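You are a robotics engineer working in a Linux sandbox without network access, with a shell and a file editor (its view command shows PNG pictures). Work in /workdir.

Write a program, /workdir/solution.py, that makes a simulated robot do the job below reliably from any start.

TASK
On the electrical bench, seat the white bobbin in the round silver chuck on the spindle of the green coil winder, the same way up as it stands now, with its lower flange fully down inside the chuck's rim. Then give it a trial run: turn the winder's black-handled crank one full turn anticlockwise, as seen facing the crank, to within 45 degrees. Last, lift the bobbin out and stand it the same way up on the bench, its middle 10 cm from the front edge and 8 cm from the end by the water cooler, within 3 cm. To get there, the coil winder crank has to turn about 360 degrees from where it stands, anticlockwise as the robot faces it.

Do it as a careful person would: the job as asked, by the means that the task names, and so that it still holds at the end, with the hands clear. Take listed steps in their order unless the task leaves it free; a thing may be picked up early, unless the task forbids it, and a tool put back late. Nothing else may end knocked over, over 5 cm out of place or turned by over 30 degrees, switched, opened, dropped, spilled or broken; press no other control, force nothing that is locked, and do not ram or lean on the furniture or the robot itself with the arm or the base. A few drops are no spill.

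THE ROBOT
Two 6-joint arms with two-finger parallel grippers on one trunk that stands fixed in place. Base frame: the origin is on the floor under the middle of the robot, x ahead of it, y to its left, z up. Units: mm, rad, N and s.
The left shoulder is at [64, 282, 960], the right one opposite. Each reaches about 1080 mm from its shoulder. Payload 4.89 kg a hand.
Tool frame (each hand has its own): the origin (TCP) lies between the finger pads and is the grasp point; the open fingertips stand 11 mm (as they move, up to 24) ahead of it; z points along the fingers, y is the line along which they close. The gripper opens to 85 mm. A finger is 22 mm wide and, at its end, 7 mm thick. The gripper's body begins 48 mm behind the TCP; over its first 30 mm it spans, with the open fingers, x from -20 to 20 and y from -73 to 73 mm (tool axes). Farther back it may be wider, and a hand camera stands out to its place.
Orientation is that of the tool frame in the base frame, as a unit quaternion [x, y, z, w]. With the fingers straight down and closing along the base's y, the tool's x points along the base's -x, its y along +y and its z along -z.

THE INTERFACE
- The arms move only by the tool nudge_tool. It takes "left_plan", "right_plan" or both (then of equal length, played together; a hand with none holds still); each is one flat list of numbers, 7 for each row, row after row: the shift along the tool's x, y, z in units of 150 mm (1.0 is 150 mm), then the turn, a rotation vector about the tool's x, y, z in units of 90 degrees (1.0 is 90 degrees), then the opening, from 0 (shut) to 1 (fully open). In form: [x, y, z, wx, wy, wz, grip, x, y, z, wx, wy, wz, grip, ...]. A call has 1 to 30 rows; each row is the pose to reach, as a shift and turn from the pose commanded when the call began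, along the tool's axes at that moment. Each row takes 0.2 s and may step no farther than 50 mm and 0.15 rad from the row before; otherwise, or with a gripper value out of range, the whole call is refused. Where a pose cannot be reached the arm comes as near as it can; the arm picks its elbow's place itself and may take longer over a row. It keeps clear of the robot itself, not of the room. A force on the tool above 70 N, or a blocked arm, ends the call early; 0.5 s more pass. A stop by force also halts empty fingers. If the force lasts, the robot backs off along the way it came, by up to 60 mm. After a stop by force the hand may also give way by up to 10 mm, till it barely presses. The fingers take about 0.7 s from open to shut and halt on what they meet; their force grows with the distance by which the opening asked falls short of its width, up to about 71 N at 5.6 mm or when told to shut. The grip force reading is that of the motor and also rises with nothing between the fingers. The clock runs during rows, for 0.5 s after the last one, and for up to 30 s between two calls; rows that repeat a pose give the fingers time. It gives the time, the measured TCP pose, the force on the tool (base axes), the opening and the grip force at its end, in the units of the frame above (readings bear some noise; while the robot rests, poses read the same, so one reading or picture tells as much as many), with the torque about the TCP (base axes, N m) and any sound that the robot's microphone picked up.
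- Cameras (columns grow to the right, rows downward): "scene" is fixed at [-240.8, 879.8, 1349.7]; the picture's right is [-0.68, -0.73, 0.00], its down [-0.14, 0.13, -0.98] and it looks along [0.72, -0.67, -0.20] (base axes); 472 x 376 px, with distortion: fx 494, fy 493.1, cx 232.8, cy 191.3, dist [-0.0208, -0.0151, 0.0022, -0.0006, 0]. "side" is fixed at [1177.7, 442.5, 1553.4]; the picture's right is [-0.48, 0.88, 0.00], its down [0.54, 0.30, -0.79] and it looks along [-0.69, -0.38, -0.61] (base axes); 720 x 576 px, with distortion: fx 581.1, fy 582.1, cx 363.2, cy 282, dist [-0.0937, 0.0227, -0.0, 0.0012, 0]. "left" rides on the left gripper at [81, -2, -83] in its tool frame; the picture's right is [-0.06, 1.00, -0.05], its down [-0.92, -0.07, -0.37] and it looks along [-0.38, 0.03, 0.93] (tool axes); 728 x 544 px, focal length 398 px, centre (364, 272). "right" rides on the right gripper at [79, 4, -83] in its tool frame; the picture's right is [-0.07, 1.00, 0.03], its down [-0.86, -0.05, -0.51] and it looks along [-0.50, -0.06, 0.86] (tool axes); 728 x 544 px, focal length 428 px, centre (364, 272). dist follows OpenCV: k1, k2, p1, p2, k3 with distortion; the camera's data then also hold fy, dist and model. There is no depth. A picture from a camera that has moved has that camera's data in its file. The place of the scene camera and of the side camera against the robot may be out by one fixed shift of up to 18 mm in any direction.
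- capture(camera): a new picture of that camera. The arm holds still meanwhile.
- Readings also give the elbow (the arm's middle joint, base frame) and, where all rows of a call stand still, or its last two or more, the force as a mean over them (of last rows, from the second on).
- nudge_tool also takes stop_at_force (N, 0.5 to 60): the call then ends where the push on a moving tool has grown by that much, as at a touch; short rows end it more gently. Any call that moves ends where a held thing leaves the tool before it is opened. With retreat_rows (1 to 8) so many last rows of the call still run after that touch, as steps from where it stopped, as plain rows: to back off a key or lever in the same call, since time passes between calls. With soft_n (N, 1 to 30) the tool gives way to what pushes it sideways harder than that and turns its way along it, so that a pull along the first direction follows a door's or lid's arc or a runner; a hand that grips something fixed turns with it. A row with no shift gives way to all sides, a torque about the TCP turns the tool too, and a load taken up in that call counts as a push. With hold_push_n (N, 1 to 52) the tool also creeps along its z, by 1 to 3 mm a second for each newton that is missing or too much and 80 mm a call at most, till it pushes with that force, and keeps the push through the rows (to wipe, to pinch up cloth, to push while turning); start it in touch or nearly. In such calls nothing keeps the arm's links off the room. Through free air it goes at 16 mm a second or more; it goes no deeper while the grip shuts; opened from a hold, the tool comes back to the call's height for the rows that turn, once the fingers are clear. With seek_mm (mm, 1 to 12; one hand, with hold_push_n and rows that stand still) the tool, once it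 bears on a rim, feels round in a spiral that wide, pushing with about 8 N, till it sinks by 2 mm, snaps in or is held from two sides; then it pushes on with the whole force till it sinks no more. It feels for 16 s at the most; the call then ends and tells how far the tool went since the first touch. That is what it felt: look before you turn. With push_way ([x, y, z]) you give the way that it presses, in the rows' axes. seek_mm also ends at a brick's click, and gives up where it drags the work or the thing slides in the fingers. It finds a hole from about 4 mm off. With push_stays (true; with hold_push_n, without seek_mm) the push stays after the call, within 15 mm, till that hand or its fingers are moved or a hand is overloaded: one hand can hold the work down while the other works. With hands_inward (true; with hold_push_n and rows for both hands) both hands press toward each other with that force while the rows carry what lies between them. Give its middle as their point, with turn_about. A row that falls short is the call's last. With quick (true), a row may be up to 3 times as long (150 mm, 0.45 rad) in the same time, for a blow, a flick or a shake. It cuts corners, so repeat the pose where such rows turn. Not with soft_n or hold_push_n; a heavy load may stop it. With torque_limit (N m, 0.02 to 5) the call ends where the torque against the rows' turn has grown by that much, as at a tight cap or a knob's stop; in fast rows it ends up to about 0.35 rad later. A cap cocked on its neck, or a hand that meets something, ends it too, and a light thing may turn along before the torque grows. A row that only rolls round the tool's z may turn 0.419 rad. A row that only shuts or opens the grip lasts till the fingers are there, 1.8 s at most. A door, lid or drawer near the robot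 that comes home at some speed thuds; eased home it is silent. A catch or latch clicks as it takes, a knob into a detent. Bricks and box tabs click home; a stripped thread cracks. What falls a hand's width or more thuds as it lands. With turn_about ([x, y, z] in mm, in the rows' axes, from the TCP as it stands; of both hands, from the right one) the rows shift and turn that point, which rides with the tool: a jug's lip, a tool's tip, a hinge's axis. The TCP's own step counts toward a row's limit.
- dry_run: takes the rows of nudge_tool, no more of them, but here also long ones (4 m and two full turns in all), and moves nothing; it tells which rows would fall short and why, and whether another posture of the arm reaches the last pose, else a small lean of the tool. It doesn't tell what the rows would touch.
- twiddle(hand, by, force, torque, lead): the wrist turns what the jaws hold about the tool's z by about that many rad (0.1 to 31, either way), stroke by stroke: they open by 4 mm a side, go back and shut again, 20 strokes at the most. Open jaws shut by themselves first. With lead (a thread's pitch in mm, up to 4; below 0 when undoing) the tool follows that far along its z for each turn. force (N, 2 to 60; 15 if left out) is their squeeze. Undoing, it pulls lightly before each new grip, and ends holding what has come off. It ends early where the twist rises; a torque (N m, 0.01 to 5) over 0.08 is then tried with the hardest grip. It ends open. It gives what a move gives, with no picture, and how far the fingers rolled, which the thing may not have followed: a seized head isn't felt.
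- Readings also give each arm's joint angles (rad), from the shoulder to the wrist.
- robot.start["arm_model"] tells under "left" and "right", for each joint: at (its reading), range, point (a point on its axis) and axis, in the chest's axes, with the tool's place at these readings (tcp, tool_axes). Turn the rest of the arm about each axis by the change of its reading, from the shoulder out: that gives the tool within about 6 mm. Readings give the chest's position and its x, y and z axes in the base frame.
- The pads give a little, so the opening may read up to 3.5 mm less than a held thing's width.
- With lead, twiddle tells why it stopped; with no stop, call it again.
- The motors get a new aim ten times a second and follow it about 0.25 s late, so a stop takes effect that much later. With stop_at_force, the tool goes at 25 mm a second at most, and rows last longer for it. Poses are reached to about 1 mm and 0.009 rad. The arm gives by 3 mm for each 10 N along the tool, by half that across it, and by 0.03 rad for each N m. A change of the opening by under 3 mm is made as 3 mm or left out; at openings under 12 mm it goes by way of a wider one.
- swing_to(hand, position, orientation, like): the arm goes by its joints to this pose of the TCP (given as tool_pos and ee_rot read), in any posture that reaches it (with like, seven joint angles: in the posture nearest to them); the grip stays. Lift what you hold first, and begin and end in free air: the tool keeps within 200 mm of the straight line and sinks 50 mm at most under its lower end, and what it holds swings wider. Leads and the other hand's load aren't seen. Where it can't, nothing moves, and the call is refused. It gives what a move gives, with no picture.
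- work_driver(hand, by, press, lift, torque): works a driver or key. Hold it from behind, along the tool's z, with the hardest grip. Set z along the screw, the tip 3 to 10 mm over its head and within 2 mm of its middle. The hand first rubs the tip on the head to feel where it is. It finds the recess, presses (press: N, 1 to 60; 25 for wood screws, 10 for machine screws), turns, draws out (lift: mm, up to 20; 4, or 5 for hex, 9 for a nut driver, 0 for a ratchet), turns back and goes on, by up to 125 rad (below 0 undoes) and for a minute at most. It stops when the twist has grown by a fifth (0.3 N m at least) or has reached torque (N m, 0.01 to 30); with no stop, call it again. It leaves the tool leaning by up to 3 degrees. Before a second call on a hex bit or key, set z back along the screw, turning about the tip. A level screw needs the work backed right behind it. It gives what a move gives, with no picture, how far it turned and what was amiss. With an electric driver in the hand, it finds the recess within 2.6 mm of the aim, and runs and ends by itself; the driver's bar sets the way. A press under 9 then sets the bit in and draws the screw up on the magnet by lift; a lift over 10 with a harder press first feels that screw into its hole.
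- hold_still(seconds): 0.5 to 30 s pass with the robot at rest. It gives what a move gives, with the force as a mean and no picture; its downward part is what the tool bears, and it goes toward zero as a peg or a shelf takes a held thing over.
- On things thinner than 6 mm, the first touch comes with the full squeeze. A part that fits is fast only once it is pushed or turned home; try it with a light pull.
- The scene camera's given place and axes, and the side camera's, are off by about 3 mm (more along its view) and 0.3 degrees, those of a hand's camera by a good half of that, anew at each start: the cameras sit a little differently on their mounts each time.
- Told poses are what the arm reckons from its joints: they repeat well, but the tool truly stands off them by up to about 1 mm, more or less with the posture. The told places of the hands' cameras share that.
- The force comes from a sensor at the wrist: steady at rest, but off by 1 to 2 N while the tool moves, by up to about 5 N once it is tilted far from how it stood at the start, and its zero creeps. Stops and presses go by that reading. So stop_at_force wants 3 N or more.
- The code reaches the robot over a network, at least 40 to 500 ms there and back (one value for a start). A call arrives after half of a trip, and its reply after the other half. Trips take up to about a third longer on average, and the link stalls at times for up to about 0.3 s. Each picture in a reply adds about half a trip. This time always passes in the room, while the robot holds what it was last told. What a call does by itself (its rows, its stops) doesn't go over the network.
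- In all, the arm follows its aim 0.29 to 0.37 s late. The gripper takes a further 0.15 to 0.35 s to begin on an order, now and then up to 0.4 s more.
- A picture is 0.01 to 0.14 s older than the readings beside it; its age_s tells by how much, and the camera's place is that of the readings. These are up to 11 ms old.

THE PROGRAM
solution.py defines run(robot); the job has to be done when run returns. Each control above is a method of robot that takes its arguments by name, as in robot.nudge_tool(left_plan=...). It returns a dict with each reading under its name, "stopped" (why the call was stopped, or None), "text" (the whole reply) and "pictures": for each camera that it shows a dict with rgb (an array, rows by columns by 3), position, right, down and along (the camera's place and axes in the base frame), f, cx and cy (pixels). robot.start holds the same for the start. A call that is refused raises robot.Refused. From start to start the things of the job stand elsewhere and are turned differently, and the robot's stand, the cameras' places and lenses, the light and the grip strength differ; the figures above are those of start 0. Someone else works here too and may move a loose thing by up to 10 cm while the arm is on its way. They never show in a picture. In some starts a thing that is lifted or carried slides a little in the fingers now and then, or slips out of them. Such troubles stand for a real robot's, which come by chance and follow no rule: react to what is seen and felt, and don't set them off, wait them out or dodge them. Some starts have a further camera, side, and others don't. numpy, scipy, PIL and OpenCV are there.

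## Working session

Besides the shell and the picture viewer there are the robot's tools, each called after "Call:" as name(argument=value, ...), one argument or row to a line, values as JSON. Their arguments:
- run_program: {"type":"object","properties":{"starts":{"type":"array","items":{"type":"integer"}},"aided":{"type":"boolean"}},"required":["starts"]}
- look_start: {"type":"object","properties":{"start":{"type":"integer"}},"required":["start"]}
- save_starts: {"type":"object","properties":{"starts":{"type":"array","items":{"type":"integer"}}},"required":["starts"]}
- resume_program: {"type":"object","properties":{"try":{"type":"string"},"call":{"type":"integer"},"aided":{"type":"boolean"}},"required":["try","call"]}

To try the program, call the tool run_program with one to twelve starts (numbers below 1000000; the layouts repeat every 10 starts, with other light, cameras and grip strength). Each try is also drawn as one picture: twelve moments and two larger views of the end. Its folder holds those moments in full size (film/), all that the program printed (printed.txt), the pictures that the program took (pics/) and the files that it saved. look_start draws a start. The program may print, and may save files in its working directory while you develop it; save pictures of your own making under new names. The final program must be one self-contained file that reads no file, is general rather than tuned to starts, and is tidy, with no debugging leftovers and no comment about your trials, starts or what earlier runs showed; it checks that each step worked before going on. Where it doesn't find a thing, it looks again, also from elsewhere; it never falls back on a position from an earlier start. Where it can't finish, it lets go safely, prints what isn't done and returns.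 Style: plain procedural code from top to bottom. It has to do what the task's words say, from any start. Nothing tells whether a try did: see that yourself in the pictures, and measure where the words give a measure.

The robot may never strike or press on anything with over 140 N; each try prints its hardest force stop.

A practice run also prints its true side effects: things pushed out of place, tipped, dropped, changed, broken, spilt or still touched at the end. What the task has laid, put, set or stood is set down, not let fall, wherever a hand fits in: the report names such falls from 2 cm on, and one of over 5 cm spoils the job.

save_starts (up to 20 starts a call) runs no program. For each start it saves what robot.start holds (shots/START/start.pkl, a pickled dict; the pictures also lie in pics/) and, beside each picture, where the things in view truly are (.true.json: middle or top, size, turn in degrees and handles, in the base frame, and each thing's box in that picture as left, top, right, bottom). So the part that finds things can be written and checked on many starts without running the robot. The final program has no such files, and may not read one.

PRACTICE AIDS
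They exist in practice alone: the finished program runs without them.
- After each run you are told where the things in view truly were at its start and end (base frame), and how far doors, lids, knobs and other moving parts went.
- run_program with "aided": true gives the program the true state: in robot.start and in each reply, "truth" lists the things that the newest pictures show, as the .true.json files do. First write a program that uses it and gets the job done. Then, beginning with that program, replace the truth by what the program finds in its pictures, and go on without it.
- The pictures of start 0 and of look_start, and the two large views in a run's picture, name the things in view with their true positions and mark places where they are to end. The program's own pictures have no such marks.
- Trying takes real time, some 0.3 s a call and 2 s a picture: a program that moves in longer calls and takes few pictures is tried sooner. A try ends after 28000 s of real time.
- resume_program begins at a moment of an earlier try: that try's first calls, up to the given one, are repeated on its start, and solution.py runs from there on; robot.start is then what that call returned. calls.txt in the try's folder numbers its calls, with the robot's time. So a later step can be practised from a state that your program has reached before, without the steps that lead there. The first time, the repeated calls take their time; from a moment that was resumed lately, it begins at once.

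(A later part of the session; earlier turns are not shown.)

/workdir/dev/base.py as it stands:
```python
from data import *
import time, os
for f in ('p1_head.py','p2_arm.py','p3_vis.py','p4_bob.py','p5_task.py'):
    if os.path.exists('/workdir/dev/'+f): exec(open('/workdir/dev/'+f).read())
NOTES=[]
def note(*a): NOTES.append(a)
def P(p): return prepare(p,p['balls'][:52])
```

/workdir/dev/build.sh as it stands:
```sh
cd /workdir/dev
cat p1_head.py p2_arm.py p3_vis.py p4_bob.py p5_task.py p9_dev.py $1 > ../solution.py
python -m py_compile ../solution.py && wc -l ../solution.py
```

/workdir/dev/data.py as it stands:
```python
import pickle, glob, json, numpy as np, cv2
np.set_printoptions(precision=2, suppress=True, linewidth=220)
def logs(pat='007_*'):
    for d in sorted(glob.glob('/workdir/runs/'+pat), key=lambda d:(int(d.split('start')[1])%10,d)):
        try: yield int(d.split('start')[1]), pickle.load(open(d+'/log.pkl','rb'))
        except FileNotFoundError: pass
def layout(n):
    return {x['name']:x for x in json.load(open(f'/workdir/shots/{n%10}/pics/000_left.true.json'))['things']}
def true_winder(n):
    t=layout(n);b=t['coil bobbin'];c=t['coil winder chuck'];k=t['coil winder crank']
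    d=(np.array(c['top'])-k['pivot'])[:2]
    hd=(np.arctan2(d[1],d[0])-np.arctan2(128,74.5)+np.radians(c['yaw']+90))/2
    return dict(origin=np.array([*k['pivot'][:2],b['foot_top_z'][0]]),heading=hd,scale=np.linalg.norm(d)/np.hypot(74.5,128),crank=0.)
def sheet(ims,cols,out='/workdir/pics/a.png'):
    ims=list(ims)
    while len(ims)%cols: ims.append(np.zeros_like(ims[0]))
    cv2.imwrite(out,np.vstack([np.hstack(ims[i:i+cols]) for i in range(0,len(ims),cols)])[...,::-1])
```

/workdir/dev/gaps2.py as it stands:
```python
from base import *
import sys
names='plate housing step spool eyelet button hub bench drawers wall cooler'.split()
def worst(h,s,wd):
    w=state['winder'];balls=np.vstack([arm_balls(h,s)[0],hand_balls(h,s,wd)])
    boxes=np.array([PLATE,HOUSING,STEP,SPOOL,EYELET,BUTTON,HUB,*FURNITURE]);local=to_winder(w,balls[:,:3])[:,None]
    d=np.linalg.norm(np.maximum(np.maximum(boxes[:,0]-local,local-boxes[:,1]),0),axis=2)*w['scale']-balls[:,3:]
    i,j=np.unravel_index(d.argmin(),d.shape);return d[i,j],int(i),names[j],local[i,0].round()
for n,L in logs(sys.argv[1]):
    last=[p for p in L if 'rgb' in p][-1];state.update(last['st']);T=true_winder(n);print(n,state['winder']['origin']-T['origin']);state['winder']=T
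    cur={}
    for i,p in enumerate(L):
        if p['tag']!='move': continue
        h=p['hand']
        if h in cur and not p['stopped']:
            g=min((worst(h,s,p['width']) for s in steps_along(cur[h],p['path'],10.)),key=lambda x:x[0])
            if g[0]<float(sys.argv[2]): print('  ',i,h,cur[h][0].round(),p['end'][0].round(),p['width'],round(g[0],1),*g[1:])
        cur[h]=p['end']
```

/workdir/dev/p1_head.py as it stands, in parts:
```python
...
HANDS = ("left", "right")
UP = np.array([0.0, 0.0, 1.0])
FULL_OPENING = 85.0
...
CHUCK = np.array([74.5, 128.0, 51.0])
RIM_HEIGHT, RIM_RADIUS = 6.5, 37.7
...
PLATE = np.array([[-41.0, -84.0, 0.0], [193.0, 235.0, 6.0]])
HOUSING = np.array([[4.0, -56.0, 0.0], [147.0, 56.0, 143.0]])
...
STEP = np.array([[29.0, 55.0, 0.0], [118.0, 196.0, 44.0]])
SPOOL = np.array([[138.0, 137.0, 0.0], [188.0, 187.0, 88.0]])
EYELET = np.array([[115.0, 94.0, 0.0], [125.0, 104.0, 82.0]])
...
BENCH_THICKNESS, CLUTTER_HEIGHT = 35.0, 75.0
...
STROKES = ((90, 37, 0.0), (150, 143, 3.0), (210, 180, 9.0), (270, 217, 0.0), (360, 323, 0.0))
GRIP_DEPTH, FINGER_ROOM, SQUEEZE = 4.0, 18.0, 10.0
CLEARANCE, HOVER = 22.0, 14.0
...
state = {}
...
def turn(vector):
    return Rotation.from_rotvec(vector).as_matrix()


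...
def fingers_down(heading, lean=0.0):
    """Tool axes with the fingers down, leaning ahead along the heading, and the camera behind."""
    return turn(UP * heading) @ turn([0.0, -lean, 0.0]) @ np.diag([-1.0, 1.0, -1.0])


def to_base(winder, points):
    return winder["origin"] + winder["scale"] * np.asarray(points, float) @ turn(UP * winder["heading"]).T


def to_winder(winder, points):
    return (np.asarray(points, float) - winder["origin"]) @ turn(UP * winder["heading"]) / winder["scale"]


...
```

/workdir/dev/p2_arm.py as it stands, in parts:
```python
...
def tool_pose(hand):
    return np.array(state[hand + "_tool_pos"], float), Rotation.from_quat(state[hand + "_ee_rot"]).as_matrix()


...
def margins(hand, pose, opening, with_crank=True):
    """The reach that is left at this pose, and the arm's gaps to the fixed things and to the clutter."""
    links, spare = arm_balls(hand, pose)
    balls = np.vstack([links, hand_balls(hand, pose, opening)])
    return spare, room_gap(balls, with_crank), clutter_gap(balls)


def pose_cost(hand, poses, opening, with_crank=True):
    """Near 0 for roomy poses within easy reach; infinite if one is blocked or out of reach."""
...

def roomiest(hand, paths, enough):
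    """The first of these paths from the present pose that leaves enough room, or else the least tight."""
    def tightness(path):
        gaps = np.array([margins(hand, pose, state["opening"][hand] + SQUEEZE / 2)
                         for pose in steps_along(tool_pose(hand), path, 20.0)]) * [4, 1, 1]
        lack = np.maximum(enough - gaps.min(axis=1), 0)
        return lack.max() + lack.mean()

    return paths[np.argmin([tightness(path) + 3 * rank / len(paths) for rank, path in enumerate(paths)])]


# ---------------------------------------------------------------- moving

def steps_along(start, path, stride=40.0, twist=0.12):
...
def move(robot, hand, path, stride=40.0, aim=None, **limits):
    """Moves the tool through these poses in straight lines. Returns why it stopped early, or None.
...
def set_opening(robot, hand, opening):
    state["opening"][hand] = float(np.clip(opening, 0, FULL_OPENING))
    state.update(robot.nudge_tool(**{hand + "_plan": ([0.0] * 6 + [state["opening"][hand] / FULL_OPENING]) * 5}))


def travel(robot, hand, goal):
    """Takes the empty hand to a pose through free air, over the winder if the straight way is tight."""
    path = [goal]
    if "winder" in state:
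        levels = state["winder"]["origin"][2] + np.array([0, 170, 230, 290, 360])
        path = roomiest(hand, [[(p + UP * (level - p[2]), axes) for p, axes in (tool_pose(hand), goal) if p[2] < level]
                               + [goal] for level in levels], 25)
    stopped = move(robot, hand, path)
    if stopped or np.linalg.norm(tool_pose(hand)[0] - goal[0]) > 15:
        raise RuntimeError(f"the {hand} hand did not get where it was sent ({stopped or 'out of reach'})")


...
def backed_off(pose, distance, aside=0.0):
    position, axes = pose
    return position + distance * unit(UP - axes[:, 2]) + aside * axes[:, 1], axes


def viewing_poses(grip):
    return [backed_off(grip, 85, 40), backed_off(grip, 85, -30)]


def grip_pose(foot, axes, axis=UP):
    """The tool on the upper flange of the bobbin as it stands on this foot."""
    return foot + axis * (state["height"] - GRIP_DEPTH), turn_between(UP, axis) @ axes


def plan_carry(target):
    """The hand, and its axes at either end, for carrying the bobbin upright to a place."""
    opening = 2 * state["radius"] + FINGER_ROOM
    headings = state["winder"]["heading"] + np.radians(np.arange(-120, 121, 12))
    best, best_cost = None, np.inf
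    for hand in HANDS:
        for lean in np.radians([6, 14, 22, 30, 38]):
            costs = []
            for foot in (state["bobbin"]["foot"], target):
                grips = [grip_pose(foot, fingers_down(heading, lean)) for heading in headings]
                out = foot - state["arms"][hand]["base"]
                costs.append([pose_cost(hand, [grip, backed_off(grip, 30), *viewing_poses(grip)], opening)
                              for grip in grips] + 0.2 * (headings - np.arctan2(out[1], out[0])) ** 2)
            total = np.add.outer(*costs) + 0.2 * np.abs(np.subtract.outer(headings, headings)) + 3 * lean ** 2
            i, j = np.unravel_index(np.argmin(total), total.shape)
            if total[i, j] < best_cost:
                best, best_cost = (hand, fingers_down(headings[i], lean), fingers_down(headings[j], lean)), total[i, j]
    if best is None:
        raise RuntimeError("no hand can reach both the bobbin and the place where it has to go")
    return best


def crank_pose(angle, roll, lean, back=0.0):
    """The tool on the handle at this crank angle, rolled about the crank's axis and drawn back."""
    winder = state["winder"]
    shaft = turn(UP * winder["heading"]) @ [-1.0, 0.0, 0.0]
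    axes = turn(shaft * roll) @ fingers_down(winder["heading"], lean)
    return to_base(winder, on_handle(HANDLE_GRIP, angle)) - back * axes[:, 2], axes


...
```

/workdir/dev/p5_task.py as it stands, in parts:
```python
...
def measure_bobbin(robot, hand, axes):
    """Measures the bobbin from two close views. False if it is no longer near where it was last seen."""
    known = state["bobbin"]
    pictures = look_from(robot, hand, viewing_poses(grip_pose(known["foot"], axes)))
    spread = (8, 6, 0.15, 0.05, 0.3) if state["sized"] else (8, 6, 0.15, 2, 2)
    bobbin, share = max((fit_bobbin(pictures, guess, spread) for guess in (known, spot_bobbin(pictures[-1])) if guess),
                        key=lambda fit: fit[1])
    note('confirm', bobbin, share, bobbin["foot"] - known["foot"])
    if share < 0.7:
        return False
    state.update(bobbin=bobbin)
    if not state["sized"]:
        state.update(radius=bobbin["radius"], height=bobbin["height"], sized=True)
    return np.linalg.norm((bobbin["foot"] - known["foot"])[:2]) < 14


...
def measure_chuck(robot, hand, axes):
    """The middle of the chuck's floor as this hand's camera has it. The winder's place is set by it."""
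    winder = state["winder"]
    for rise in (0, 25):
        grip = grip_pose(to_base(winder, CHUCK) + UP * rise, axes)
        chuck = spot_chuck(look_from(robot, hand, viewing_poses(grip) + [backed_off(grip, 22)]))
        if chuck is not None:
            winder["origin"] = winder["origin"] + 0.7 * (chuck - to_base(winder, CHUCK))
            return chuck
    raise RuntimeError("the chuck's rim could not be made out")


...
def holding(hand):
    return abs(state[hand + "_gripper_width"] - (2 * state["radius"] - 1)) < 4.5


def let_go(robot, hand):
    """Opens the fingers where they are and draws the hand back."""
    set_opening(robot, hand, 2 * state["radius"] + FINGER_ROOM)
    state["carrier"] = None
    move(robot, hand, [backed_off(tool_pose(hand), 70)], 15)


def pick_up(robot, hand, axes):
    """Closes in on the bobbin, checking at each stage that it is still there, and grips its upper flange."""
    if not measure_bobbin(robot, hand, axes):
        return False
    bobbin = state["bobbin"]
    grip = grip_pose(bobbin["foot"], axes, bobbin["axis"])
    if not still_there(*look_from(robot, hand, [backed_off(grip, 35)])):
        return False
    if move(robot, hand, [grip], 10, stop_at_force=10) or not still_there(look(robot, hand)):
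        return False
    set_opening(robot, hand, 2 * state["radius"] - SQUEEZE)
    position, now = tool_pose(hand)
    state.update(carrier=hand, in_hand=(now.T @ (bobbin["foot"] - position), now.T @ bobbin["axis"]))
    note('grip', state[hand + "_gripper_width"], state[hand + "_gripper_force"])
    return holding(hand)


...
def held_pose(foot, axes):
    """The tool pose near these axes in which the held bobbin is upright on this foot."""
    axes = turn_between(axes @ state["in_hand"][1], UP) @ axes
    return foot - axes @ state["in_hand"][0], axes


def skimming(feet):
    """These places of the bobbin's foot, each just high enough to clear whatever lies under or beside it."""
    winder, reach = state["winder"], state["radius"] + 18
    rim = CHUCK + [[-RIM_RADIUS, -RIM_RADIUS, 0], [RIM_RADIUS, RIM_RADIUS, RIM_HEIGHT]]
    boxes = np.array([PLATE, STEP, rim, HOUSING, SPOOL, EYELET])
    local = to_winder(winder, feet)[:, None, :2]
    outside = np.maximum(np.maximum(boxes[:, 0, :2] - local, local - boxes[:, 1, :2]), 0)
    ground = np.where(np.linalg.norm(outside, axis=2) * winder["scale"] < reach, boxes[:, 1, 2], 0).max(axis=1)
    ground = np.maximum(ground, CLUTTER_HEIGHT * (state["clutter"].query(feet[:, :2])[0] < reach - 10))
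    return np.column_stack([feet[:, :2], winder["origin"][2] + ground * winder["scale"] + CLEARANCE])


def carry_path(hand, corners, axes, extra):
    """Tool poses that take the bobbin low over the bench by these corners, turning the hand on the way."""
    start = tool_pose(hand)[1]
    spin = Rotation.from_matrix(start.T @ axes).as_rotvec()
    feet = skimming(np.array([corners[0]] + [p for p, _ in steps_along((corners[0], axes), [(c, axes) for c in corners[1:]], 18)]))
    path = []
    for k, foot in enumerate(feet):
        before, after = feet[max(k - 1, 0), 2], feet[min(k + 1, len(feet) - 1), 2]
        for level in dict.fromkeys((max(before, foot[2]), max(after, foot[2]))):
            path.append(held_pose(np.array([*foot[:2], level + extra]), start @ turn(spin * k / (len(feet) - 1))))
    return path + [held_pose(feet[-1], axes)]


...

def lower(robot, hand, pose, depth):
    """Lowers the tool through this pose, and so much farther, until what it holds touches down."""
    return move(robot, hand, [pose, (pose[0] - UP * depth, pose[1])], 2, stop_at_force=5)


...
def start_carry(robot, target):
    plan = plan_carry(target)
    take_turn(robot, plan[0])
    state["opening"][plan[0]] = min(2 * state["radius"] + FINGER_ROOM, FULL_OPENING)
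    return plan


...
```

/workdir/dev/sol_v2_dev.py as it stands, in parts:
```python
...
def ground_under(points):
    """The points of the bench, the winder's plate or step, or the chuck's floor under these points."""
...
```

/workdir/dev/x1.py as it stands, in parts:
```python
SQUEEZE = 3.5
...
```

```bash
cd /workdir/dev; cat > t6.py <<'E'
from base import *
exec(open('gaps2.py').read().split('for n,L')[0].split('import sys')[1])
for n,L in logs('017_start143'):
    p=[p for p in L[:54] if 'rgb' in p][-1];state.update(p['st']);w=state['winder']
    print([to_winder(w,x[0]).round() for x in L[54]['path']])
    a=p['pose'][1];print('axes z',a[:,2],'y',a[:,1],'->',L[54]['path'][-1][1][:,2],L[54]['path'][-1][1][:,1])
    for x in L[54]['path']: print(np.round(margins('left',x,50)),np.round(margins('left',(x[0]-70*UP,x[1]),50)))
    p=[p for p in L if 'rgb' in p][-1];state.update(p['st'])
    state['bobbin']=[x['what'][1] for x in L if x['tag']=='note' and x['what'][0]=='bobbin'][-1];print(to_winder(w,state['bobbin']['foot']))
    for lean in (6,14,22,30,38,46):
        print(lean,end=': ')
        for hd in range(-96,97,12):
            g=grip_pose(state['bobbin']['foot'],fingers_down(w['heading']+np.radians(hd),np.radians(lean)))
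            m=np.array([margins('left',q,68) for q in [g,backed_off(g,30),*viewing_poses(g)]])
            print('%d:%d/%d/%d'%(hd,m[:,0].min(),m[:2,1].min(),m[2:,1].min()),end=' ')
        print()
E
python t6.py
```

```text
[array([-40., 128., 149.]), array([-21., 128., 149.]), array([-21., 128., 200.]), array([ -2., 128., 200.]), array([ 17., 128., 200.]), array([ 36., 128., 200.]), array([ 55., 128., 200.]), array([ 55., 128., 225.]), array([ 75., 128., 225.]), array([ 75., 128., 144.])]
axes z [ 0.27 -0.25 -0.93] y [ 0.68  0.73 -0.01] -> [ 0.27 -0.26 -0.93] [ 0.68  0.74 -0.  ]
[138.  56. 135.] [151.  26.  91.]
[124.  43. 132.] [135.  11.  87.]
[112.  55. 168.] [129.  43. 113.]
[ 98.  48. 167.] [114.  33. 112.]
[ 83.  45. 167.] [ 99.  29. 112.]
[ 68.  45. 167.] [ 84.  28. 112.]
[ 53.  45. 167.] [ 68.  27. 112.]
[ 48.  62. 186.] [ 64.  29. 127.]
[ 33.  62. 186.] [ 49.  29. 128.]
[ 49.  29. 128.] [60. -4. 84.]
[-10.33  80.7    6.54]
6: -96:-15/-4/4 -84:-6/-4/14 -72:4/-4/15 -60:14/-4/13 -48:24/-3/2 -36:34/0/-4 -24:36/-3/-8 -12:29/-10/-8 0:21/-11/-8 12:12/-11/-8 24:3/-15/-5 36:-5/-19/-5 48:-13/-23/-5 60:-20/-31/-5 72:-25/-22/-5 84:-30/-17/-1 96:-33/-22/8 
14: -96:0/-4/9 -84:16/-4/18 -72:32/-4/20 -60:48/-4/20 -48:63/-4/8 -36:74/0/0 -24:77/0/-8 -12:67/-6/-8 0:55/-11/-8 12:41/-10/-8 24:26/-11/-8 36:10/-11/-6 48:-5/-16/-6 60:-20/-22/-6 72:-34/-28/-6 84:-46/-28/-6 96:-56/-25/3 
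22: -96:12/-5/13 -84:37/-5/22 -72:60/-5/24 -60:81/-5/25 -48:99/-4/15 -36:113/-1/2 -24:114/3/-7 -12:103/-2/-9 0:88/-11/-9 12:69/-11/-9 24:48/-11/-9 36:25/-11/-9 48:2/-13/-7 60:-21/-18/-8 72:-43/-24/-7 84:-63/-28/-7 96:-81/-28/0 
30: -96:25/-6/18 -84:57/-6/27 -72:86/-6/29 -60:111/-6/29 -48:132/-4/18 -36:141/-2/6 -24:140/2/-4 -12:135/0/-11 0:117/-10/-11 12:94/-11/-11 24:67/-11/-8 36:38/-15/-8 48:8/-24/-8 60:-22/-31/-8 72:-52/-36/-11 84:-80/-38/-8 96:-105/-38/-5 
38: -96:36/-6/22 -84:74/-6/32 -72:109/-6/33 -60:138/-6/34 -48:157/-4/22 -36:162/-3/11 -24:161/1/-1 -12:154/2/-8 0:142/-10/-11 12:115/-11/-9 24:83/-11/-8 36:49/-23/-8 48:13/-34/-8 60:-24/-42/-8 72:-62/-42/-11 84:-98/-42/-8 96:-129/-42/-8 
46: -96:45/-7/27 -84:90/-7/37 -72:128/-7/38 -60:160/-7/39 -48:172/-4/25 -36:178/-4/14 -24:176/1/0 -12:168/1/-10 0:153/-5/-11 12:130/-11/-10 24:96/-16/-8 36:58/-28/-8 48:16/-40/-8 60:-27/-40/-9 72:-73/-40/-11 84:-116/-39/-9 96:-153/-39/-9 
```

```bash
cd /workdir/dev; cp p5_task.py p5_task.bak; cp p2_arm.py p2_arm.bak; python - <<'E'
import re
s=open('p5_task.py').read()
old=s[s.index('def carry_path('):s.index('def lower(')]
new='''def carry_path(hand, corners, axes):
    """Tool poses that take the bobbin low over the bench by these corners, turning the hand on the way."""
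    feet = []
    for leg in zip(corners, corners[1:]):
        line = skimming(np.linspace(*leg, 60))
        steps = np.flatnonzero(np.diff(line[:, 2]))
        feet += list(line[np.unique([0, *steps, *(steps + 1), len(line) - 1])])
    gone = np.cumsum(np.linalg.norm(np.diff(feet, axis=0, prepend=feet[:1])[:, :2], axis=1))
    start = tool_pose(hand)[1]
    spin = Rotation.from_matrix(start.T @ axes).as_rotvec()
    return [held_pose(foot, start @ turn(spin * part)) for foot, part in zip(feet, gone / max(gone[-1], 1e-6))]


def carry(robot, hand, target, axes):
    """Carries the bobbin to just over the target, round the winder's front if need be. False if it is lost."""
    winder, source = state["winder"], state["bobbin"]["foot"]
    ends = to_winder(winder, [source, target])
    routes = [[source, target]]
    for lane in (-80, -100, -115, -130, -150):
        first, second = to_base(winder, [[min(lane, end[0]), end[1], 0] for end in ends])
        routes += [[source, first, target], [source, second, target], [source, first, second, target]]
    routes.sort(key=lambda route: np.linalg.norm(np.diff(route, axis=0)[:, :2], axis=1).sum())
    stopped = move(robot, hand, roomiest(hand, [carry_path(hand, route, axes) for route in routes], 12), 20)
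    note('carry', stopped)
    if stopped and holding(hand):
        raise RuntimeError(f"the carried bobbin was held up ({stopped})")
    return not stopped


'''
s=s.replace(old,new)
open('p5_task.py','w').write(s)
E
python - <<'E'
from base import *
for pat in ('012*','013*','015*'):
  for n,L in logs(pat):
    T=true_winder(n)
    print(n,[ (int(max(to_winder(T,x[0])[2] for x in L[i-1]['path'])),int(min(to_winder(T,x[0])[0] for x in L[i-1]['path']))) for i,p in enumerate(L) if p['tag']=='note' and p['what'][0]=='carry'],end='; ')
E
```

```text
20 [(136, 54), (136, -150)]; 21 [(136, -84), (217, -150)]; 22 [(136, -71), (134, -103)]; 23 [(133, -157), (133, -106)]; 24 [(134, -83), (134, -129)]; 25 [(111, -97), (112, -60), (137, -107)]; 26 [(108, -129), (134, -151)]; 27 [(137, -11), (136, -132)]; 28 [(111, -153), (136, -110)]; 29 [(108, -161), (130, -91)]; 110 [(141, 52), (141, -151)]; 111 [(144, -87), (223, -151)]; 121 [(149, -88), (227, -154)]; 112 [(120, -76), (120, -107)]; 113 [(142, -159), (117, -107)]; 123 [(143, -155), (143, -104)]; 114 [(117, -85), (118, -130)]; 115 [(143, -94), (143, -107)]; 116 [(143, -134), (143, -132)]; 117 [(145, -11), (145, -132)]; 118 [(115, -149), (115, -106)]; 119 [(141, -162), (141, -107)]; 130 [(118, 51), (118, -154)]; 131 [(147, -85), (225, -152)]; 132 [(140, -72), (141, -107)]; 133 [(142, -156), (142, -105)]; 143 [(146, -159), (147, -109)]; 134 [(147, -85), (147, -129), (72, -120)]; 135 [(143, -97), (143, -106)]; 136 [(118, -134), (118, -134)]; 137 [(145, -11), (145, -129)]; 147 [(143, -12), (144, -128)]; 138 [(121, -150), (121, -108)]; 139 [(117, -164), (142, -106)]; 
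```

```bash
cd /workdir/dev; grep -n "def carry_path" p5_task.py; cat > t7.py <<'E'
from base import *
import sys
exec(open('gaps2.py').read().split('for n,L')[0].split('import sys')[1])
def move(robot,hand,path,*a,**k):
    w=state['winder'];S=steps_along(tool_pose(hand),path,10.)
    g=min((worst(hand,s,2*state['radius']) for s in S),key=lambda x:x[0])
    m=np.array([margins(hand,s,2*state['radius']) for s in S])
    feet=[to_winder(w,p+a@state['in_hand'][0]).round().astype(int).tolist() for p,a in path]
    hd=lambda a:np.degrees([np.arctan2(a[1,2],a[0,2])-w['heading'],np.arccos(-a[2,2])]).round()
    print(n,hand,hd(path[0][1]),hd(path[-1][1]),'min',m.min(0).round(),'at',to_winder(w,S[m[:,1].argmin()][0]).round(),round(g[0]),g[1:3],len(steps_along(tool_pose(hand),path,20.)),'rows','zmax',max(f[2] for f in feet),'xmin',min(f[0] for f in feet),'edge',state['corner'][0].round())
for n,L in logs(sys.argv[1]):
    for i,p in enumerate(L):
        if p['tag']=='note' and p['what'][0]=='carry':
            q=[q for q in L[:i] if 'rgb' in q][-1];state.update(q['st']);mv=L[i-1];h=mv['hand']
            pos,now=tool_pose(h);b=state['bobbin'];state['in_hand']=(now.T@(b['foot']-pos),now.T@b['axis']);state['opening'][h]=2*state['radius']-SQUEEZE
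            P_,A=mv['path'][-1];t=ground_under(P_+A@state['in_hand'][0])
            carry(None,h,t,A)
E
python t7.py '015*'
```

```text
158:def carry_path(hand, corners, axes):Traceback (most recent call last):
  File "/workdir/dev/t7.py", line 17, in <module>
    carry(None,h,t,A)
    ~~~~~^^^^^^^^^^^^
  File "<string>", line 180, in carry
  File "<string>", line 133, in move
AttributeError: 'NoneType' object has no attribute 'nudge_tool'
```

```bash
cd /workdir/dev; sed -i 's/^for n,L in logs(sys.argv\[1\]):/import base; base.move=move\nfor n,L in logs(sys.argv[1]):/' t7.py; python t7.py '015*'
```

```text
130 left [-60.  14.] [-48.  14.] min [123.  18.  24.] at [ 57. 243.  66.] 18 (8, 'step') 14 rows zmax 79 xmin 53 edge -192.0
130 left [-49.  14.] [-61.  14.] min [121.  15. 106.] at [-21. 127.  65.] 15 (9, 'step') 38 rows zmax 79 xmin -150 edge -192.0
131 left [-2. 14.] [-49.  14.] min [75. 20. 84.] at [-20. 169.  70.] 20 (9, 'step') 17 rows zmax 107 xmin -85 edge -191.0
131 right [120.   6.] [72.  6.] min [121.  -9. 209.] at [-46. -51. 101.] -9 (40, 'housing') 32 rows zmax 168 xmin -80 edge -191.0
132 left [-1. 14.] [-49.  14.] min [76. 25. 92.] at [-20. 168.  67.] 25 (9, 'step') 16 rows zmax 104 xmin -72 edge -193.0
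132 left [-36.  22.] [ 0. 22.] min [113.  15. 126.] at [-94. -22.  62.] 20 (9, 'step') 32 rows zmax 104 xmin -100 edge -193.0
133 left [-48.  22.] [-48.  22.] min [46. 11. 79.] at [-22. 144.  68.] 11 (9, 'step') 19 rows zmax 107 xmin -157 edge -198.0
133 left [-35.  30.] [ 1. 30.] min [ 67.  14. 102.] at [-87. -41.  68.] 15 (9, 'step') 32 rows zmax 107 xmin -100 edge -198.0
143 left [-49.  22.] [-49.  22.] min [50. 13. 76.] at [-24. 144.  68.] 13 (9, 'step') 18 rows zmax 107 xmin -157 edge -195.0
143 left [-36.  30.] [ 0. 30.] min [ 70.  12. 104.] at [-86. -36.  68.] 17 (9, 'step') 31 rows zmax 107 xmin -100 edge -195.0
134 left [-37.   6.] [-49.   6.] min [85. 19. 53.] at [-24. 185.  69.] 19 (9, 'step') 17 rows zmax 106 xmin -86 edge -195.0
134 left [-48.  14.] [12. 14.] min [120.  17. 119.] at [-22. 128.  69.] 17 (9, 'step') 37 rows zmax 106 xmin -115 edge -195.0
134 right [24. 14.] [24. 14.] min [244.  17. 242.] at [-115.    2.   64.] 19 (11, 'bench') 9 rows zmax 30 xmin -121 edge -195.0
135 left [ 0. 22.] [-36.  22.] min [72. 28. 27.] at [ 71. 131. 118.] 28 (40, 'housing') 18 rows zmax 104 xmin -96 edge -194.0
135 left [-36.  30.] [-0. 30.] min [ 84.  17. 107.] at [-87. -12.  66.] 19 (9, 'step') 31 rows zmax 104 xmin -92 edge -194.0
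136 left [-48.  14.] [-49.  14.] min [88. 13. 97.] at [-20. 146.  68.] 13 (9, 'step') 16 rows zmax 82 xmin -131 edge -191.0
136 left [-48.  14.] [13. 14.] min [ 65.  15. 127.] at [-20. 129.  68.] 15 (9, 'step') 34 rows zmax 82 xmin -115 edge -191.0
137 left [-85.   6.] [-49.   6.] min [114.  25.  36.] at [-13. 270.  52.] 25 (11, 'bench') 16 rows zmax 106 xmin -13 edge -193.0
137 left [-48.  14.] [12. 14.] min [148.  18. 123.] at [-22. 128.  70.] 18 (9, 'step') 37 rows zmax 106 xmin -115 edge -193.0
147 left [-73.   6.] [-50.   6.] min [117.  20.  37.] at [-12. 272.  50.] 23 (11, 'bench') 17 rows zmax 106 xmin -12 edge -193.0
147 left [-48.  14.] [12. 14.] min [149.  16. 127.] at [-21. 128.  70.] 16 (9, 'step') 38 rows zmax 106 xmin -115 edge -193.0
138 left [-36.  14.] [-36.  14.] min [74. 21. 52.] at [-21. 187.  68.] 21 (9, 'step') 19 rows zmax 80 xmin -150 edge -193.0
138 left [-36.  22.] [ 1. 22.] min [108.  16. 129.] at [-95. -21.  62.] 18 (9, 'step') 30 rows zmax 80 xmin -100 edge -193.0
139 left [-36.  22.] [-36.  22.] min [ 58.  15. 124.] at [-19. 105.  67.] 15 (9, 'step') 19 rows zmax 80 xmin -163 edge -195.0
139 right [-24.  22.] [-0. 22.] min [ 71.  13. 159.] at [ 78. 124.  98.] 13 (40, 'housing') 33 rows zmax 105 xmin -100 edge -195.0
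```

```bash
cd /workdir/dev; python - <<'E'
s=open('p5_task.py').read()
a=open('p2_arm.py').read()
# carry routes move to the planning part
old=s[s.index('def skimming('):s.index('def lower(')]
s=s.replace(old,'''def carry(robot, hand, target, axes):
    """Carries the bobbin to just over the target. False if it is lost."""
    stopped = move(robot, hand, carry_path((hand, tool_pose(hand)[1], axes), target, held_pose)[0], 20)
    note('carry', stopped)
    if stopped and holding(hand):
        raise RuntimeError(f"the carried bobbin was held up ({stopped})")
    return not stopped


''')
s=s.replace('''    return abs(state[hand + "_gripper_width"] - (2 * state["radius"] - 1)) < 4.5
''','''    return state[hand + "_gripper_force"] > 2 and abs(state[hand + "_gripper_width"] - 2 * state["radius"]) < 6
''')
s=s.replace('''    set_opening(robot, hand, 2 * state["radius"] - SQUEEZE)
''','''    for squeeze in (4, 7, 10):
        set_opening(robot, hand, 2 * state["radius"] - squeeze)
        if state[hand + "_gripper_force"] > GRIP_FORCE:
            break
''')
s=s.replace('viewing_poses(grip_pose(known["foot"], axes))','viewing_poses(hand, grip_pose(known["foot"], axes))')
s=s.replace('viewing_poses(grip) +','viewing_poses(hand, grip) +')
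s=s.replace('set_opening(robot, hand, 2 * state["radius"] + FINGER_ROOM)','set_opening(robot, hand, round_bobbin())')
s=s.replace('min(2 * state["radius"] + FINGER_ROOM, FULL_OPENING)','round_bobbin()')
open('p5_task.py','w').write(s)

old=a[a.index('def roomiest('):a.index('# ---------------------------------------------------------------- moving')]
a=a.replace(old,'''def roomiest(hand, paths, opening, enough):
    """The first of these paths that leaves enough room, or else the least tight, and the room that it lacks."""
    lacks = []
    for path in paths:
        gaps = np.array([margins(hand, pose, opening) for pose in steps_along(path[0], path[1:], 20.0)]) * [4, 1, 1]
        lack = np.maximum(enough - gaps.min(axis=1), 0)
        lacks.append(lack.max() + lack.mean())
    best = np.argmin(lacks + np.linspace(0, 3, len(paths)))
    return paths[best], lacks[best]


''')
old=a[a.index('    path = [goal]\n'):a.index('    stopped = move(robot, hand, path)\n')]
a=a.replace(old,'''    path = ends = [tool_pose(hand), goal]
    if "winder" in state:
        arches = [[(p + UP * (level - p[2]), axes) for p, axes in ends if p[2] < level]
                  for level in state["winder"]["origin"][2] + np.array([0, 170, 230, 290, 360])]
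        path, _ = roomiest(hand, [[ends[0], *arch, goal] for arch in arches], state["opening"][hand], 27)
''').replace('    stopped = move(robot, hand, path)\n','    stopped = move(robot, hand, path[1:])\n')
old=a[a.index('def viewing_poses('):a.index('def grip_pose(')]
a=a.replace(old,'''def round_bobbin():
    """The opening with which the fingers pass the bobbin."""
    return min(2 * state["radius"] + FINGER_ROOM, FULL_OPENING)


def viewing_poses(hand, grip):
    """Two poses side by side over a grip, shifted aside if something is in the way."""
    for shift in (5, 35, -35):
        poses = [backed_off(grip, 85, shift + aside) for aside in (35, -35)]
        if np.isfinite(pose_cost(hand, poses, round_bobbin())):
            return poses
    return [backed_off(grip, 110), backed_off(grip, 60)]


''')
old=a[a.index('def plan_carry('):a.index('def crank_pose(')]
a=a.replace(old,'''def skimming(start, end):
    """The bobbin's foot from one place to another, always just high enough to clear what lies under it."""
    winder, feet = state["winder"], np.linspace(start, end, 60)
    rim = CHUCK + [[-RIM_RADIUS, -RIM_RADIUS, 0], [RIM_RADIUS, RIM_RADIUS, RIM_HEIGHT]]
    boxes, berths = np.array([PLATE, STEP, rim, HOUSING, SPOOL, EYELET]), np.array([18, 18, 25, 8, 8, 8])
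    local = to_winder(winder, feet)[:, None, :2]
    outside = np.linalg.norm(local - np.clip(local, boxes[:, 0, :2], boxes[:, 1, :2]), axis=2) * winder["scale"]
    ground = np.where(outside < state["radius"] + berths, boxes[:, 1, 2], 0).max(axis=1)
    ground = np.maximum(ground, CLUTTER_HEIGHT * (state["clutter"].query(feet[:, :2])[0] < state["radius"] + 8))
    feet[:, 2] = winder["origin"][2] + ground * winder["scale"] + CLEARANCE
    steps = np.flatnonzero(np.diff(ground))
    return feet[np.unique([0, *steps, *(steps + 1), len(feet) - 1])]


def carry_path(plan, target, pose_of):
    """A low and short path on which the bobbin gets to just over the target, and the room that it lacks."""
    winder, source, (hand, here, there) = state["winder"], state["bobbin"]["foot"], plan
    routes = [[source, target]]
    for lane in (-80, -100, -115, -130, -150):
        first, second = to_base(winder, [[min(lane, x), y, 0] for x, y, _ in to_winder(winder, [source, target])])
        routes += [[source, first, target], [source, second, target], [source, first, second, target]]
    spin, paths = Rotation.from_matrix(here.T @ there).as_rotvec(), []
    for route in routes:
        feet = np.vstack(list(map(skimming, route, route[1:])))
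        strides = np.linalg.norm(np.diff(feet[:, :2], axis=0, prepend=feet[:1, :2]), axis=1) + 0.01
        paths.append((strides @ (feet[:, 2] - winder["origin"][2]) ** 2,
                      [pose_of(foot, here @ turn(spin * part)) for foot, part in zip(feet, strides.cumsum() / strides.sum())]))
    paths.sort(key=lambda entry: entry[0])
    return roomiest(hand, [path for height, path in paths if height < 2.5 * paths[0][0]], 2 * state["radius"], 12)


def plan_carry(target):
    """The hand, and its axes at either end, for carrying the bobbin upright to a place."""
    headings = state["winder"]["heading"] + np.radians(np.arange(-120, 121, 12))
    best, best_cost = None, np.inf
    for hand, lean in itertools.product(HANDS, np.radians([14, 22, 6, 30, 38])):
        costs = []
        for foot in (state["bobbin"]["foot"], target):
            grips = [grip_pose(foot, fingers_down(heading, lean)) for heading in headings]
            out = foot - state["arms"][hand]["base"]
            costs.append([pose_cost(hand, [grip, backed_off(grip, 30), *viewing_poses(hand, grip)], round_bobbin())
                          for grip in grips] + 0.2 * (headings - np.arctan2(out[1], out[0])) ** 2)
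        total = np.add.outer(*costs) + 0.2 * np.abs(np.subtract.outer(headings, headings)) + 3 * lean ** 2
        if total.min() < best_cost:
            plan = hand, *(fingers_down(headings[k], lean) for k in np.unravel_index(np.argmin(total), total.shape))
            cost = total.min() + carry_path(plan, target, grip_pose)[1] / 8
            if cost < best_cost:
                best, best_cost = plan, cost
    if best is None:
        raise RuntimeError("no hand can reach both the bobbin and the place where it has to go")
    return best


''')
open('p2_arm.py','w').write(a)
h=open('p1_head.py').read()
h=h.replace('GRIP_DEPTH, FINGER_ROOM, SQUEEZE = 4.0, 18.0, 10.0','GRIP_DEPTH, FINGER_ROOM, GRIP_FORCE = 4.0, 18.0, 10.0')
open('p1_head.py','w').write(h)
E
grep -n SQUEEZE p*.py
cat > t7.py <<'E'
from base import *
import sys
exec(open('gaps2.py').read().split('for n,L')[0].split('import sys')[1])
def report(hand,path):
    w=state['winder'];S=steps_along(path[0],path[1:],10.)
    g=min((worst(hand,s,2*state['radius']) for s in S),key=lambda x:x[0])
    m=np.array([margins(hand,s,2*state['radius']) for s in S])
    feet=[to_winder(w,p-UP*(state['height']-4)).round().astype(int).tolist() for p,a in path]
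    hd=lambda a:np.degrees([np.arctan2(a[1,2],a[0,2])-w['heading'],np.arccos(-a[2,2])]).round()
    print(n,hand,hd(path[0][1]),hd(path[-1][1]),'min',m.min(0).round(),'at',to_winder(w,S[m[:,1].argmin()][0]).round(),round(g[0]),g[1:3],len(steps_along(path[0],path,20.)),'rows','zmax',max(f[2] for f in feet),'xmin',min(f[0] for f in feet),end=' ')
for n,L in logs(sys.argv[1]):
    for i,p in enumerate(L):
        if p['tag']=='note' and p['what'][0]=='carry':
            q=[q for q in L[:i] if 'rgb' in q][-1];state.update(q['st']);mv=L[i-1];h=mv['hand']
            pos,now=tool_pose(h);b=state['bobbin'];state['in_hand']=(now.T@(b['foot']-pos),now.T@b['axis'])
            P_,A=mv['path'][-1];t=ground_under(P_+A@state['in_hand'][0])
            t0=time.time();plan=plan_carry(t);t0=time.time()-t0
            report(plan[0],carry_path(plan,t,grip_pose)[0]);print('%.1fs'%t0,[round(float((v[0][0]-v[1][0])@v[0][1][:,1]/70*((v[0][0]-g[0])@v[0][1][:,1]))) for g in (grip_pose(b['foot'],plan[1]),grip_pose(t,plan[2])) for v in [viewing_poses(plan[0],g)]])
E
python t7.py '015*'
```

```text
130 left [-48.  14.] [-48.  14.] min [123.  15.  37.] at [ 58. 243.  66.] 15 (8, 'step') 13 rows zmax 79 xmin 53 0.6s [40, 40]
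130 left [-48.  14.] [-36.  14.] min [131.  13. 118.] at [-130.  -45.   60.] 16 (9, 'step') 34 rows zmax 79 xmin -130 0.6s [40, 0]
131 left [-0. 14.] [-36.  14.] min [95. 17. 95.] at [ 24. 129. 121.] 17 (40, 'housing') 17 rows zmax 82 xmin -85 0.6s [40, 40]
131 left [-48.  14.] [ 0. 14.] min [ 94.  14. 123.] at [ -79. -102.   70.] 16 (9, 'step') 33 rows zmax 82 xmin -115 0.7s [40, 0]
132 left [-0. 14.] [-48.  14.] min [83. 25. 97.] at [-20. 169.  67.] 25 (9, 'step') 12 rows zmax 80 xmin -72 0.6s [40, 40]
132 left [-48.  14.] [-48.  14.] min [ 92.  15. 123.] at [-21. 129.  67.] 15 (9, 'step') 34 rows zmax 80 xmin -150 0.6s [40, 0]
133 left [-48.  22.] [-48.  22.] min [50. 12. 92.] at [-23. 128.  68.] 12 (9, 'step') 18 rows zmax 83 xmin -157 0.7s [40, 40]
133 left [-36.  30.] [-12.  30.] min [ 82.  12. 111.] at [-83. -98.  68.] 14 (9, 'step') 29 rows zmax 83 xmin -100 0.7s [40, 70]
143 left [-48.  22.] [-48.  22.] min [53. 12. 88.] at [-22. 129.  68.] 12 (9, 'step') 19 rows zmax 83 xmin -157 0.7s [40, 40]
143 left [-36.  30.] [ 0. 30.] min [ 71.  17. 113.] at [-23. 129.  68.] 17 (9, 'step') 29 rows zmax 83 xmin -100 0.7s [40, 40]
134 left [-36.   6.] [-48.   6.] min [93. 16. 55.] at [-23. 128.  69.] 16 (9, 'step') 24 rows zmax 82 xmin -100 0.7s [40, 40]
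134 left [-48.   6.] [-36.   6.] min [102.  14. 120.] at [ -84. -102.   69.] 17 (9, 'step') 34 rows zmax 82 xmin -150 0.6s [40, 0]
134 right [24. 14.] [24. 14.] min [248.  17. 250.] at [-109.  -18.   63.] 35 (10, 'bench') 8 rows zmax 30 xmin -121 0.7s [40, 40]
135 left [-0. 22.] [-36.  22.] min [81. 19. 37.] at [-19. 128.  66.] 19 (9, 'step') 25 rows zmax 80 xmin -115 0.8s [40, 40]
135 left [-48.  22.] [-48.  22.] min [ 84.  15. 113.] at [-21. 127.  66.] 15 (9, 'step') 34 rows zmax 80 xmin -150 0.7s [40, 0]
136 left [-48.  14.] [-48.  14.] min [ 89.  13. 110.] at [-20. 129.  68.] 13 (9, 'step') 18 rows zmax 82 xmin -131 0.7s [40, 40]
136 left [-48.  22.] [-12.  22.] min [110.  11. 111.] at [-100.  -50.   62.] 14 (9, 'step') 31 rows zmax 82 xmin -100 0.7s [40, 0]
137 left [-72.   6.] [-48.   6.] min [122.  14.  52.] at [-23. 128.  69.] 14 (9, 'step') 21 rows zmax 82 xmin -80 0.7s [40, 40]
137 left [-48.   6.] [-36.   6.] min [131.  13. 121.] at [ -83. -104.   69.] 14 (9, 'step') 35 rows zmax 82 xmin -150 0.7s [40, 0]
147 left [-72.   6.] [-48.   6.] min [123.  13.  53.] at [-22. 127.  69.] 13 (9, 'step') 21 rows zmax 82 xmin -80 0.7s [40, 40]
147 left [-48.  14.] [12. 14.] min [151.  16. 128.] at [-22. 128.  69.] 16 (9, 'step') 33 rows zmax 82 xmin -115 0.6s [40, 40]
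138 left [-36.  14.] [-36.  14.] min [73. 18. 58.] at [-20. 128.  68.] 18 (9, 'step') 22 rows zmax 80 xmin -150 0.6s [40, 40]
138 left [-36.  14.] [-36.  14.] min [ 83.  15. 145.] at [-130.  -61.   62.] 18 (9, 'step') 33 rows zmax 80 xmin -130 0.6s [40, 0]
139 left [-36.  22.] [-36.  22.] min [ 58.  16. 125.] at [-19. 128.  67.] 16 (9, 'step') 21 rows zmax 80 xmin -163 0.7s [40, 40]
139 left [-36.  30.] [-24.  30.] min [ 91.  15. 108.] at [-100.  -58.   61.] 16 (9, 'step') 30 rows zmax 80 xmin -100 0.7s [40, 0]
```

```bash
cd /workdir/dev; python - <<'E'
s=open('p5_task.py').read()
a=open('p2_arm.py').read()
s=s.replace('viewing_poses(hand, ','viewing_poses(')
old=a[a.index('def viewing_poses('):a.index('def grip_pose(')]
a=a.replace(old,'''def viewing_poses(grip):
    return [backed_off(grip, 85, 40), backed_off(grip, 85, -30)]


''').replace('viewing_poses(hand, ','viewing_poses(')
a=a.replace('''    best = np.argmin(lacks + np.linspace(0, 3, len(paths)))
    return paths[best], lacks[best]
''','''    lacks = lacks + np.linspace(0, 3, len(paths))
    return paths[np.argmin(lacks)], lacks.min()
''').replace('(-80, -100, -115, -130, -150)','(-80, -100, -115, -130)')
open('p2_arm.py','w').write(a);open('p5_task.py','w').write(s)
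t=open('t7.py').read();t=t[:t.index(",[round(float((v")]+')\n';open('t7.py','w').write(t)
E
python t7.py '015*'; python t7.py '013*'
```

```text
130 left [-48.  14.] [-48.  14.] min [123.  15.  37.] at [ 58. 243.  66.] 15 (8, 'step') 13 rows zmax 79 xmin 53 0.3s
130 left [-48.  22.] [ 0. 22.] min [161.  16. 116.] at [-18. 128.  66.] 16 (9, 'step') 29 rows zmax 79 xmin -100 0.4s
131 left [-0. 14.] [-36.  14.] min [95. 17. 95.] at [ 24. 129. 121.] 17 (40, 'housing') 17 rows zmax 82 xmin -85 0.3s
131 left [-48.  22.] [12. 22.] min [108.  15. 118.] at [-20. 126.  70.] 15 (9, 'step') 31 rows zmax 82 xmin -100 0.4s
132 left [-0. 14.] [-48.  14.] min [83. 25. 97.] at [-20. 169.  67.] 25 (9, 'step') 12 rows zmax 80 xmin -72 0.3s
132 left [-36.  22.] [ 0. 22.] min [118.  15. 126.] at [-94. -22.  61.] 20 (9, 'step') 28 rows zmax 80 xmin -100 0.4s
133 left [-36.  30.] [-36.  30.] min [ 83.  13. 105.] at [-21. 128.  68.] 13 (9, 'step') 18 rows zmax 83 xmin -157 0.5s
133 left [-36.  30.] [ 0. 30.] min [ 68.  15. 112.] at [-22. 127.  68.] 15 (9, 'step') 29 rows zmax 83 xmin -100 0.3s
143 left [-48.  22.] [-48.  22.] min [53. 11. 87.] at [-22. 129.  68.] 11 (9, 'step') 18 rows zmax 83 xmin -157 0.4s
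143 left [-36.  30.] [ 0. 30.] min [ 71.  17. 113.] at [-23. 129.  68.] 17 (9, 'step') 29 rows zmax 83 xmin -100 0.3s
134 left [-36.   6.] [-48.   6.] min [93. 16. 55.] at [-23. 128.  69.] 16 (9, 'step') 24 rows zmax 82 xmin -100 0.4s
134 left [-48.  14.] [12. 14.] min [128.  17. 124.] at [-22. 128.  69.] 17 (9, 'step') 33 rows zmax 82 xmin -115 0.3s
134 right [24. 14.] [24. 14.] min [248.  17. 250.] at [-109.  -18.   63.] 35 (10, 'bench') 8 rows zmax 30 xmin -121 0.4s
135 left [-0. 22.] [-36.  22.] min [81. 19. 37.] at [-19. 128.  66.] 19 (9, 'step') 25 rows zmax 80 xmin -115 0.5s
135 left [-36.  30.] [ 0. 30.] min [ 84.  18. 107.] at [-19. 127.  66.] 18 (9, 'step') 29 rows zmax 80 xmin -115 0.4s
136 left [-48.  14.] [-48.  14.] min [ 89.  13. 110.] at [-20. 129.  68.] 13 (9, 'step') 18 rows zmax 82 xmin -131 0.4s
136 left [-48.  22.] [12. 22.] min [ 83.  16. 120.] at [-21. 129.  68.] 16 (9, 'step') 31 rows zmax 82 xmin -100 0.4s
137 left [-72.   6.] [-48.   6.] min [122.  14.  52.] at [-23. 128.  69.] 14 (9, 'step') 21 rows zmax 82 xmin -80 0.4s
137 left [-48.  14.] [12. 14.] min [150.  17. 122.] at [-22. 128.  69.] 17 (9, 'step') 33 rows zmax 82 xmin -115 0.4s
147 left [-72.   6.] [-48.   6.] min [123.  13.  53.] at [-22. 127.  69.] 13 (9, 'step') 21 rows zmax 82 xmin -80 0.4s
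147 left [-48.  14.] [12. 14.] min [151.  16. 128.] at [-22. 128.  69.] 16 (9, 'step') 33 rows zmax 82 xmin -115 0.3s
138 left [-36.  14.] [-36.  14.] min [73. 18. 58.] at [-20. 128.  68.] 18 (9, 'step') 22 rows zmax 80 xmin -150 0.4s
138 left [-36.  22.] [ 0. 22.] min [107.  16. 129.] at [-94. -21.  62.] 18 (9, 'step') 28 rows zmax 80 xmin -100 0.4s
139 left [-36.  22.] [-36.  22.] min [ 58.  16. 125.] at [-19. 128.  67.] 16 (9, 'step') 21 rows zmax 80 xmin -163 0.4s
139 left [-36.  30.] [ 0. 30.] min [ 70.  18. 109.] at [-18. 124.  67.] 18 (9, 'step') 28 rows zmax 80 xmin -100 0.4s
110 left [-60.   6.] [-48.   6.] min [89. 20. 55.] at [ 59. 244.  66.] 20 (8, 'step') 13 rows zmax 80 xmin 54 0.5s
110 left [-36.  22.] [ 0. 22.] min [160.  16. 127.] at [-95. -23.  60.] 20 (9, 'step') 28 rows zmax 80 xmin -100 0.4s
111 left [-0. 14.] [-36.  14.] min [98. 18. 94.] at [ 33. 129. 121.] 18 (40, 'housing') 17 rows zmax 82 xmin -85 0.3s
111 left [-36.  22.] [12. 22.] min [125.  19. 135.] at [-22. 129.  70.] 19 (9, 'step') 30 rows zmax 82 xmin -100 0.4s
121 left [-0. 14.] [-36.  14.] min [95. 18. 97.] at [ 24. 129. 121.] 18 (40, 'housing') 16 rows zmax 82 xmin -86 0.3s
121 left [-36.  22.] [12. 22.] min [124.  17. 136.] at [-20. 127.  69.] 17 (9, 'step') 31 rows zmax 82 xmin -100 0.5s
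112 left [-12.  14.] [-36.  14.] min [88. 23. 99.] at [-20. 168.  67.] 23 (9, 'step') 12 rows zmax 80 xmin -74 0.4s
112 left [-36.  22.] [ 0. 22.] min [117.  16. 126.] at [-95. -20.  61.] 19 (9, 'step') 28 rows zmax 80 xmin -100 0.4s
113 left [-48.  22.] [-48.  22.] min [ 51.  11. 102.] at [-20. 128.  67.] 11 (9, 'step') 19 rows zmax 83 xmin -157 0.4s
113 left [-48.  30.] [-0. 30.] min [ 68.  13. 111.] at [-21. 127.  67.] 13 (9, 'step') 29 rows zmax 83 xmin -100 0.3s
123 left [-36.  30.] [-36.  30.] min [84. 13. 95.] at [-21. 129.  67.] 13 (9, 'step') 18 rows zmax 83 xmin -157 0.5s
123 left [-36.  30.] [-0. 30.] min [ 66.  15. 106.] at [-20. 129.  67.] 15 (9, 'step') 30 rows zmax 83 xmin -100 0.3s
114 left [-36.   6.] [-48.   6.] min [95. 15. 71.] at [-21. 128.  68.] 15 (9, 'step') 22 rows zmax 82 xmin -100 0.4s
114 left [-48.  14.] [12. 14.] min [129.  15. 128.] at [-20. 129.  68.] 15 (9, 'step') 33 rows zmax 82 xmin -115 0.3s
115 left [-60.  22.] [-48.  22.] min [74. 13. 30.] at [-20. 127.  67.] 13 (9, 'step') 24 rows zmax 80 xmin -100 0.5s
115 left [-36.  30.] [-0. 30.] min [ 87.  19. 105.] at [-20. 128.  67.] 19 (9, 'step') 28 rows zmax 80 xmin -100 0.4s
116 left [-48.  14.] [-48.  14.] min [ 88.  12. 102.] at [-20. 128.  69.] 12 (9, 'step') 18 rows zmax 82 xmin -133 0.4s
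116 left [-48.  22.] [12. 22.] min [ 86.  14. 110.] at [-20. 128.  69.] 14 (9, 'step') 31 rows zmax 82 xmin -100 0.4s
117 left [-72.   6.] [-48.   6.] min [124.  12.  48.] at [-20. 128.  69.] 12 (9, 'step') 21 rows zmax 82 xmin -80 0.4s
117 left [-48.  14.] [12. 14.] min [152.  18. 131.] at [-22. 128.  69.] 18 (9, 'step') 33 rows zmax 82 xmin -115 0.4s
118 left [-36.  14.] [-36.  14.] min [74. 16. 64.] at [-17. 128.  67.] 16 (9, 'step') 23 rows zmax 80 xmin -149 0.4s
118 left [-36.  22.] [ 0. 22.] min [106.  17. 129.] at [-96. -21.  61.] 18 (9, 'step') 28 rows zmax 80 xmin -100 0.4s
119 left [-36.  22.] [-36.  22.] min [ 55.  16. 103.] at [-20. 128.  68.] 16 (9, 'step') 20 rows zmax 80 xmin -162 0.4s
119 left [-36.  30.] [ 0. 30.] min [ 68.  19. 104.] at [-20. 128.  68.] 19 (9, 'step') 28 rows zmax 80 xmin -100 0.4s
```

```bash
cd /workdir/dev; sed -i 's/for squeeze in (4, 7, 10):/for squeeze in (4.0, 7.5, 11.0):/' p5_task.py; sh build.sh
```

```text
1121 ../solution.py
```

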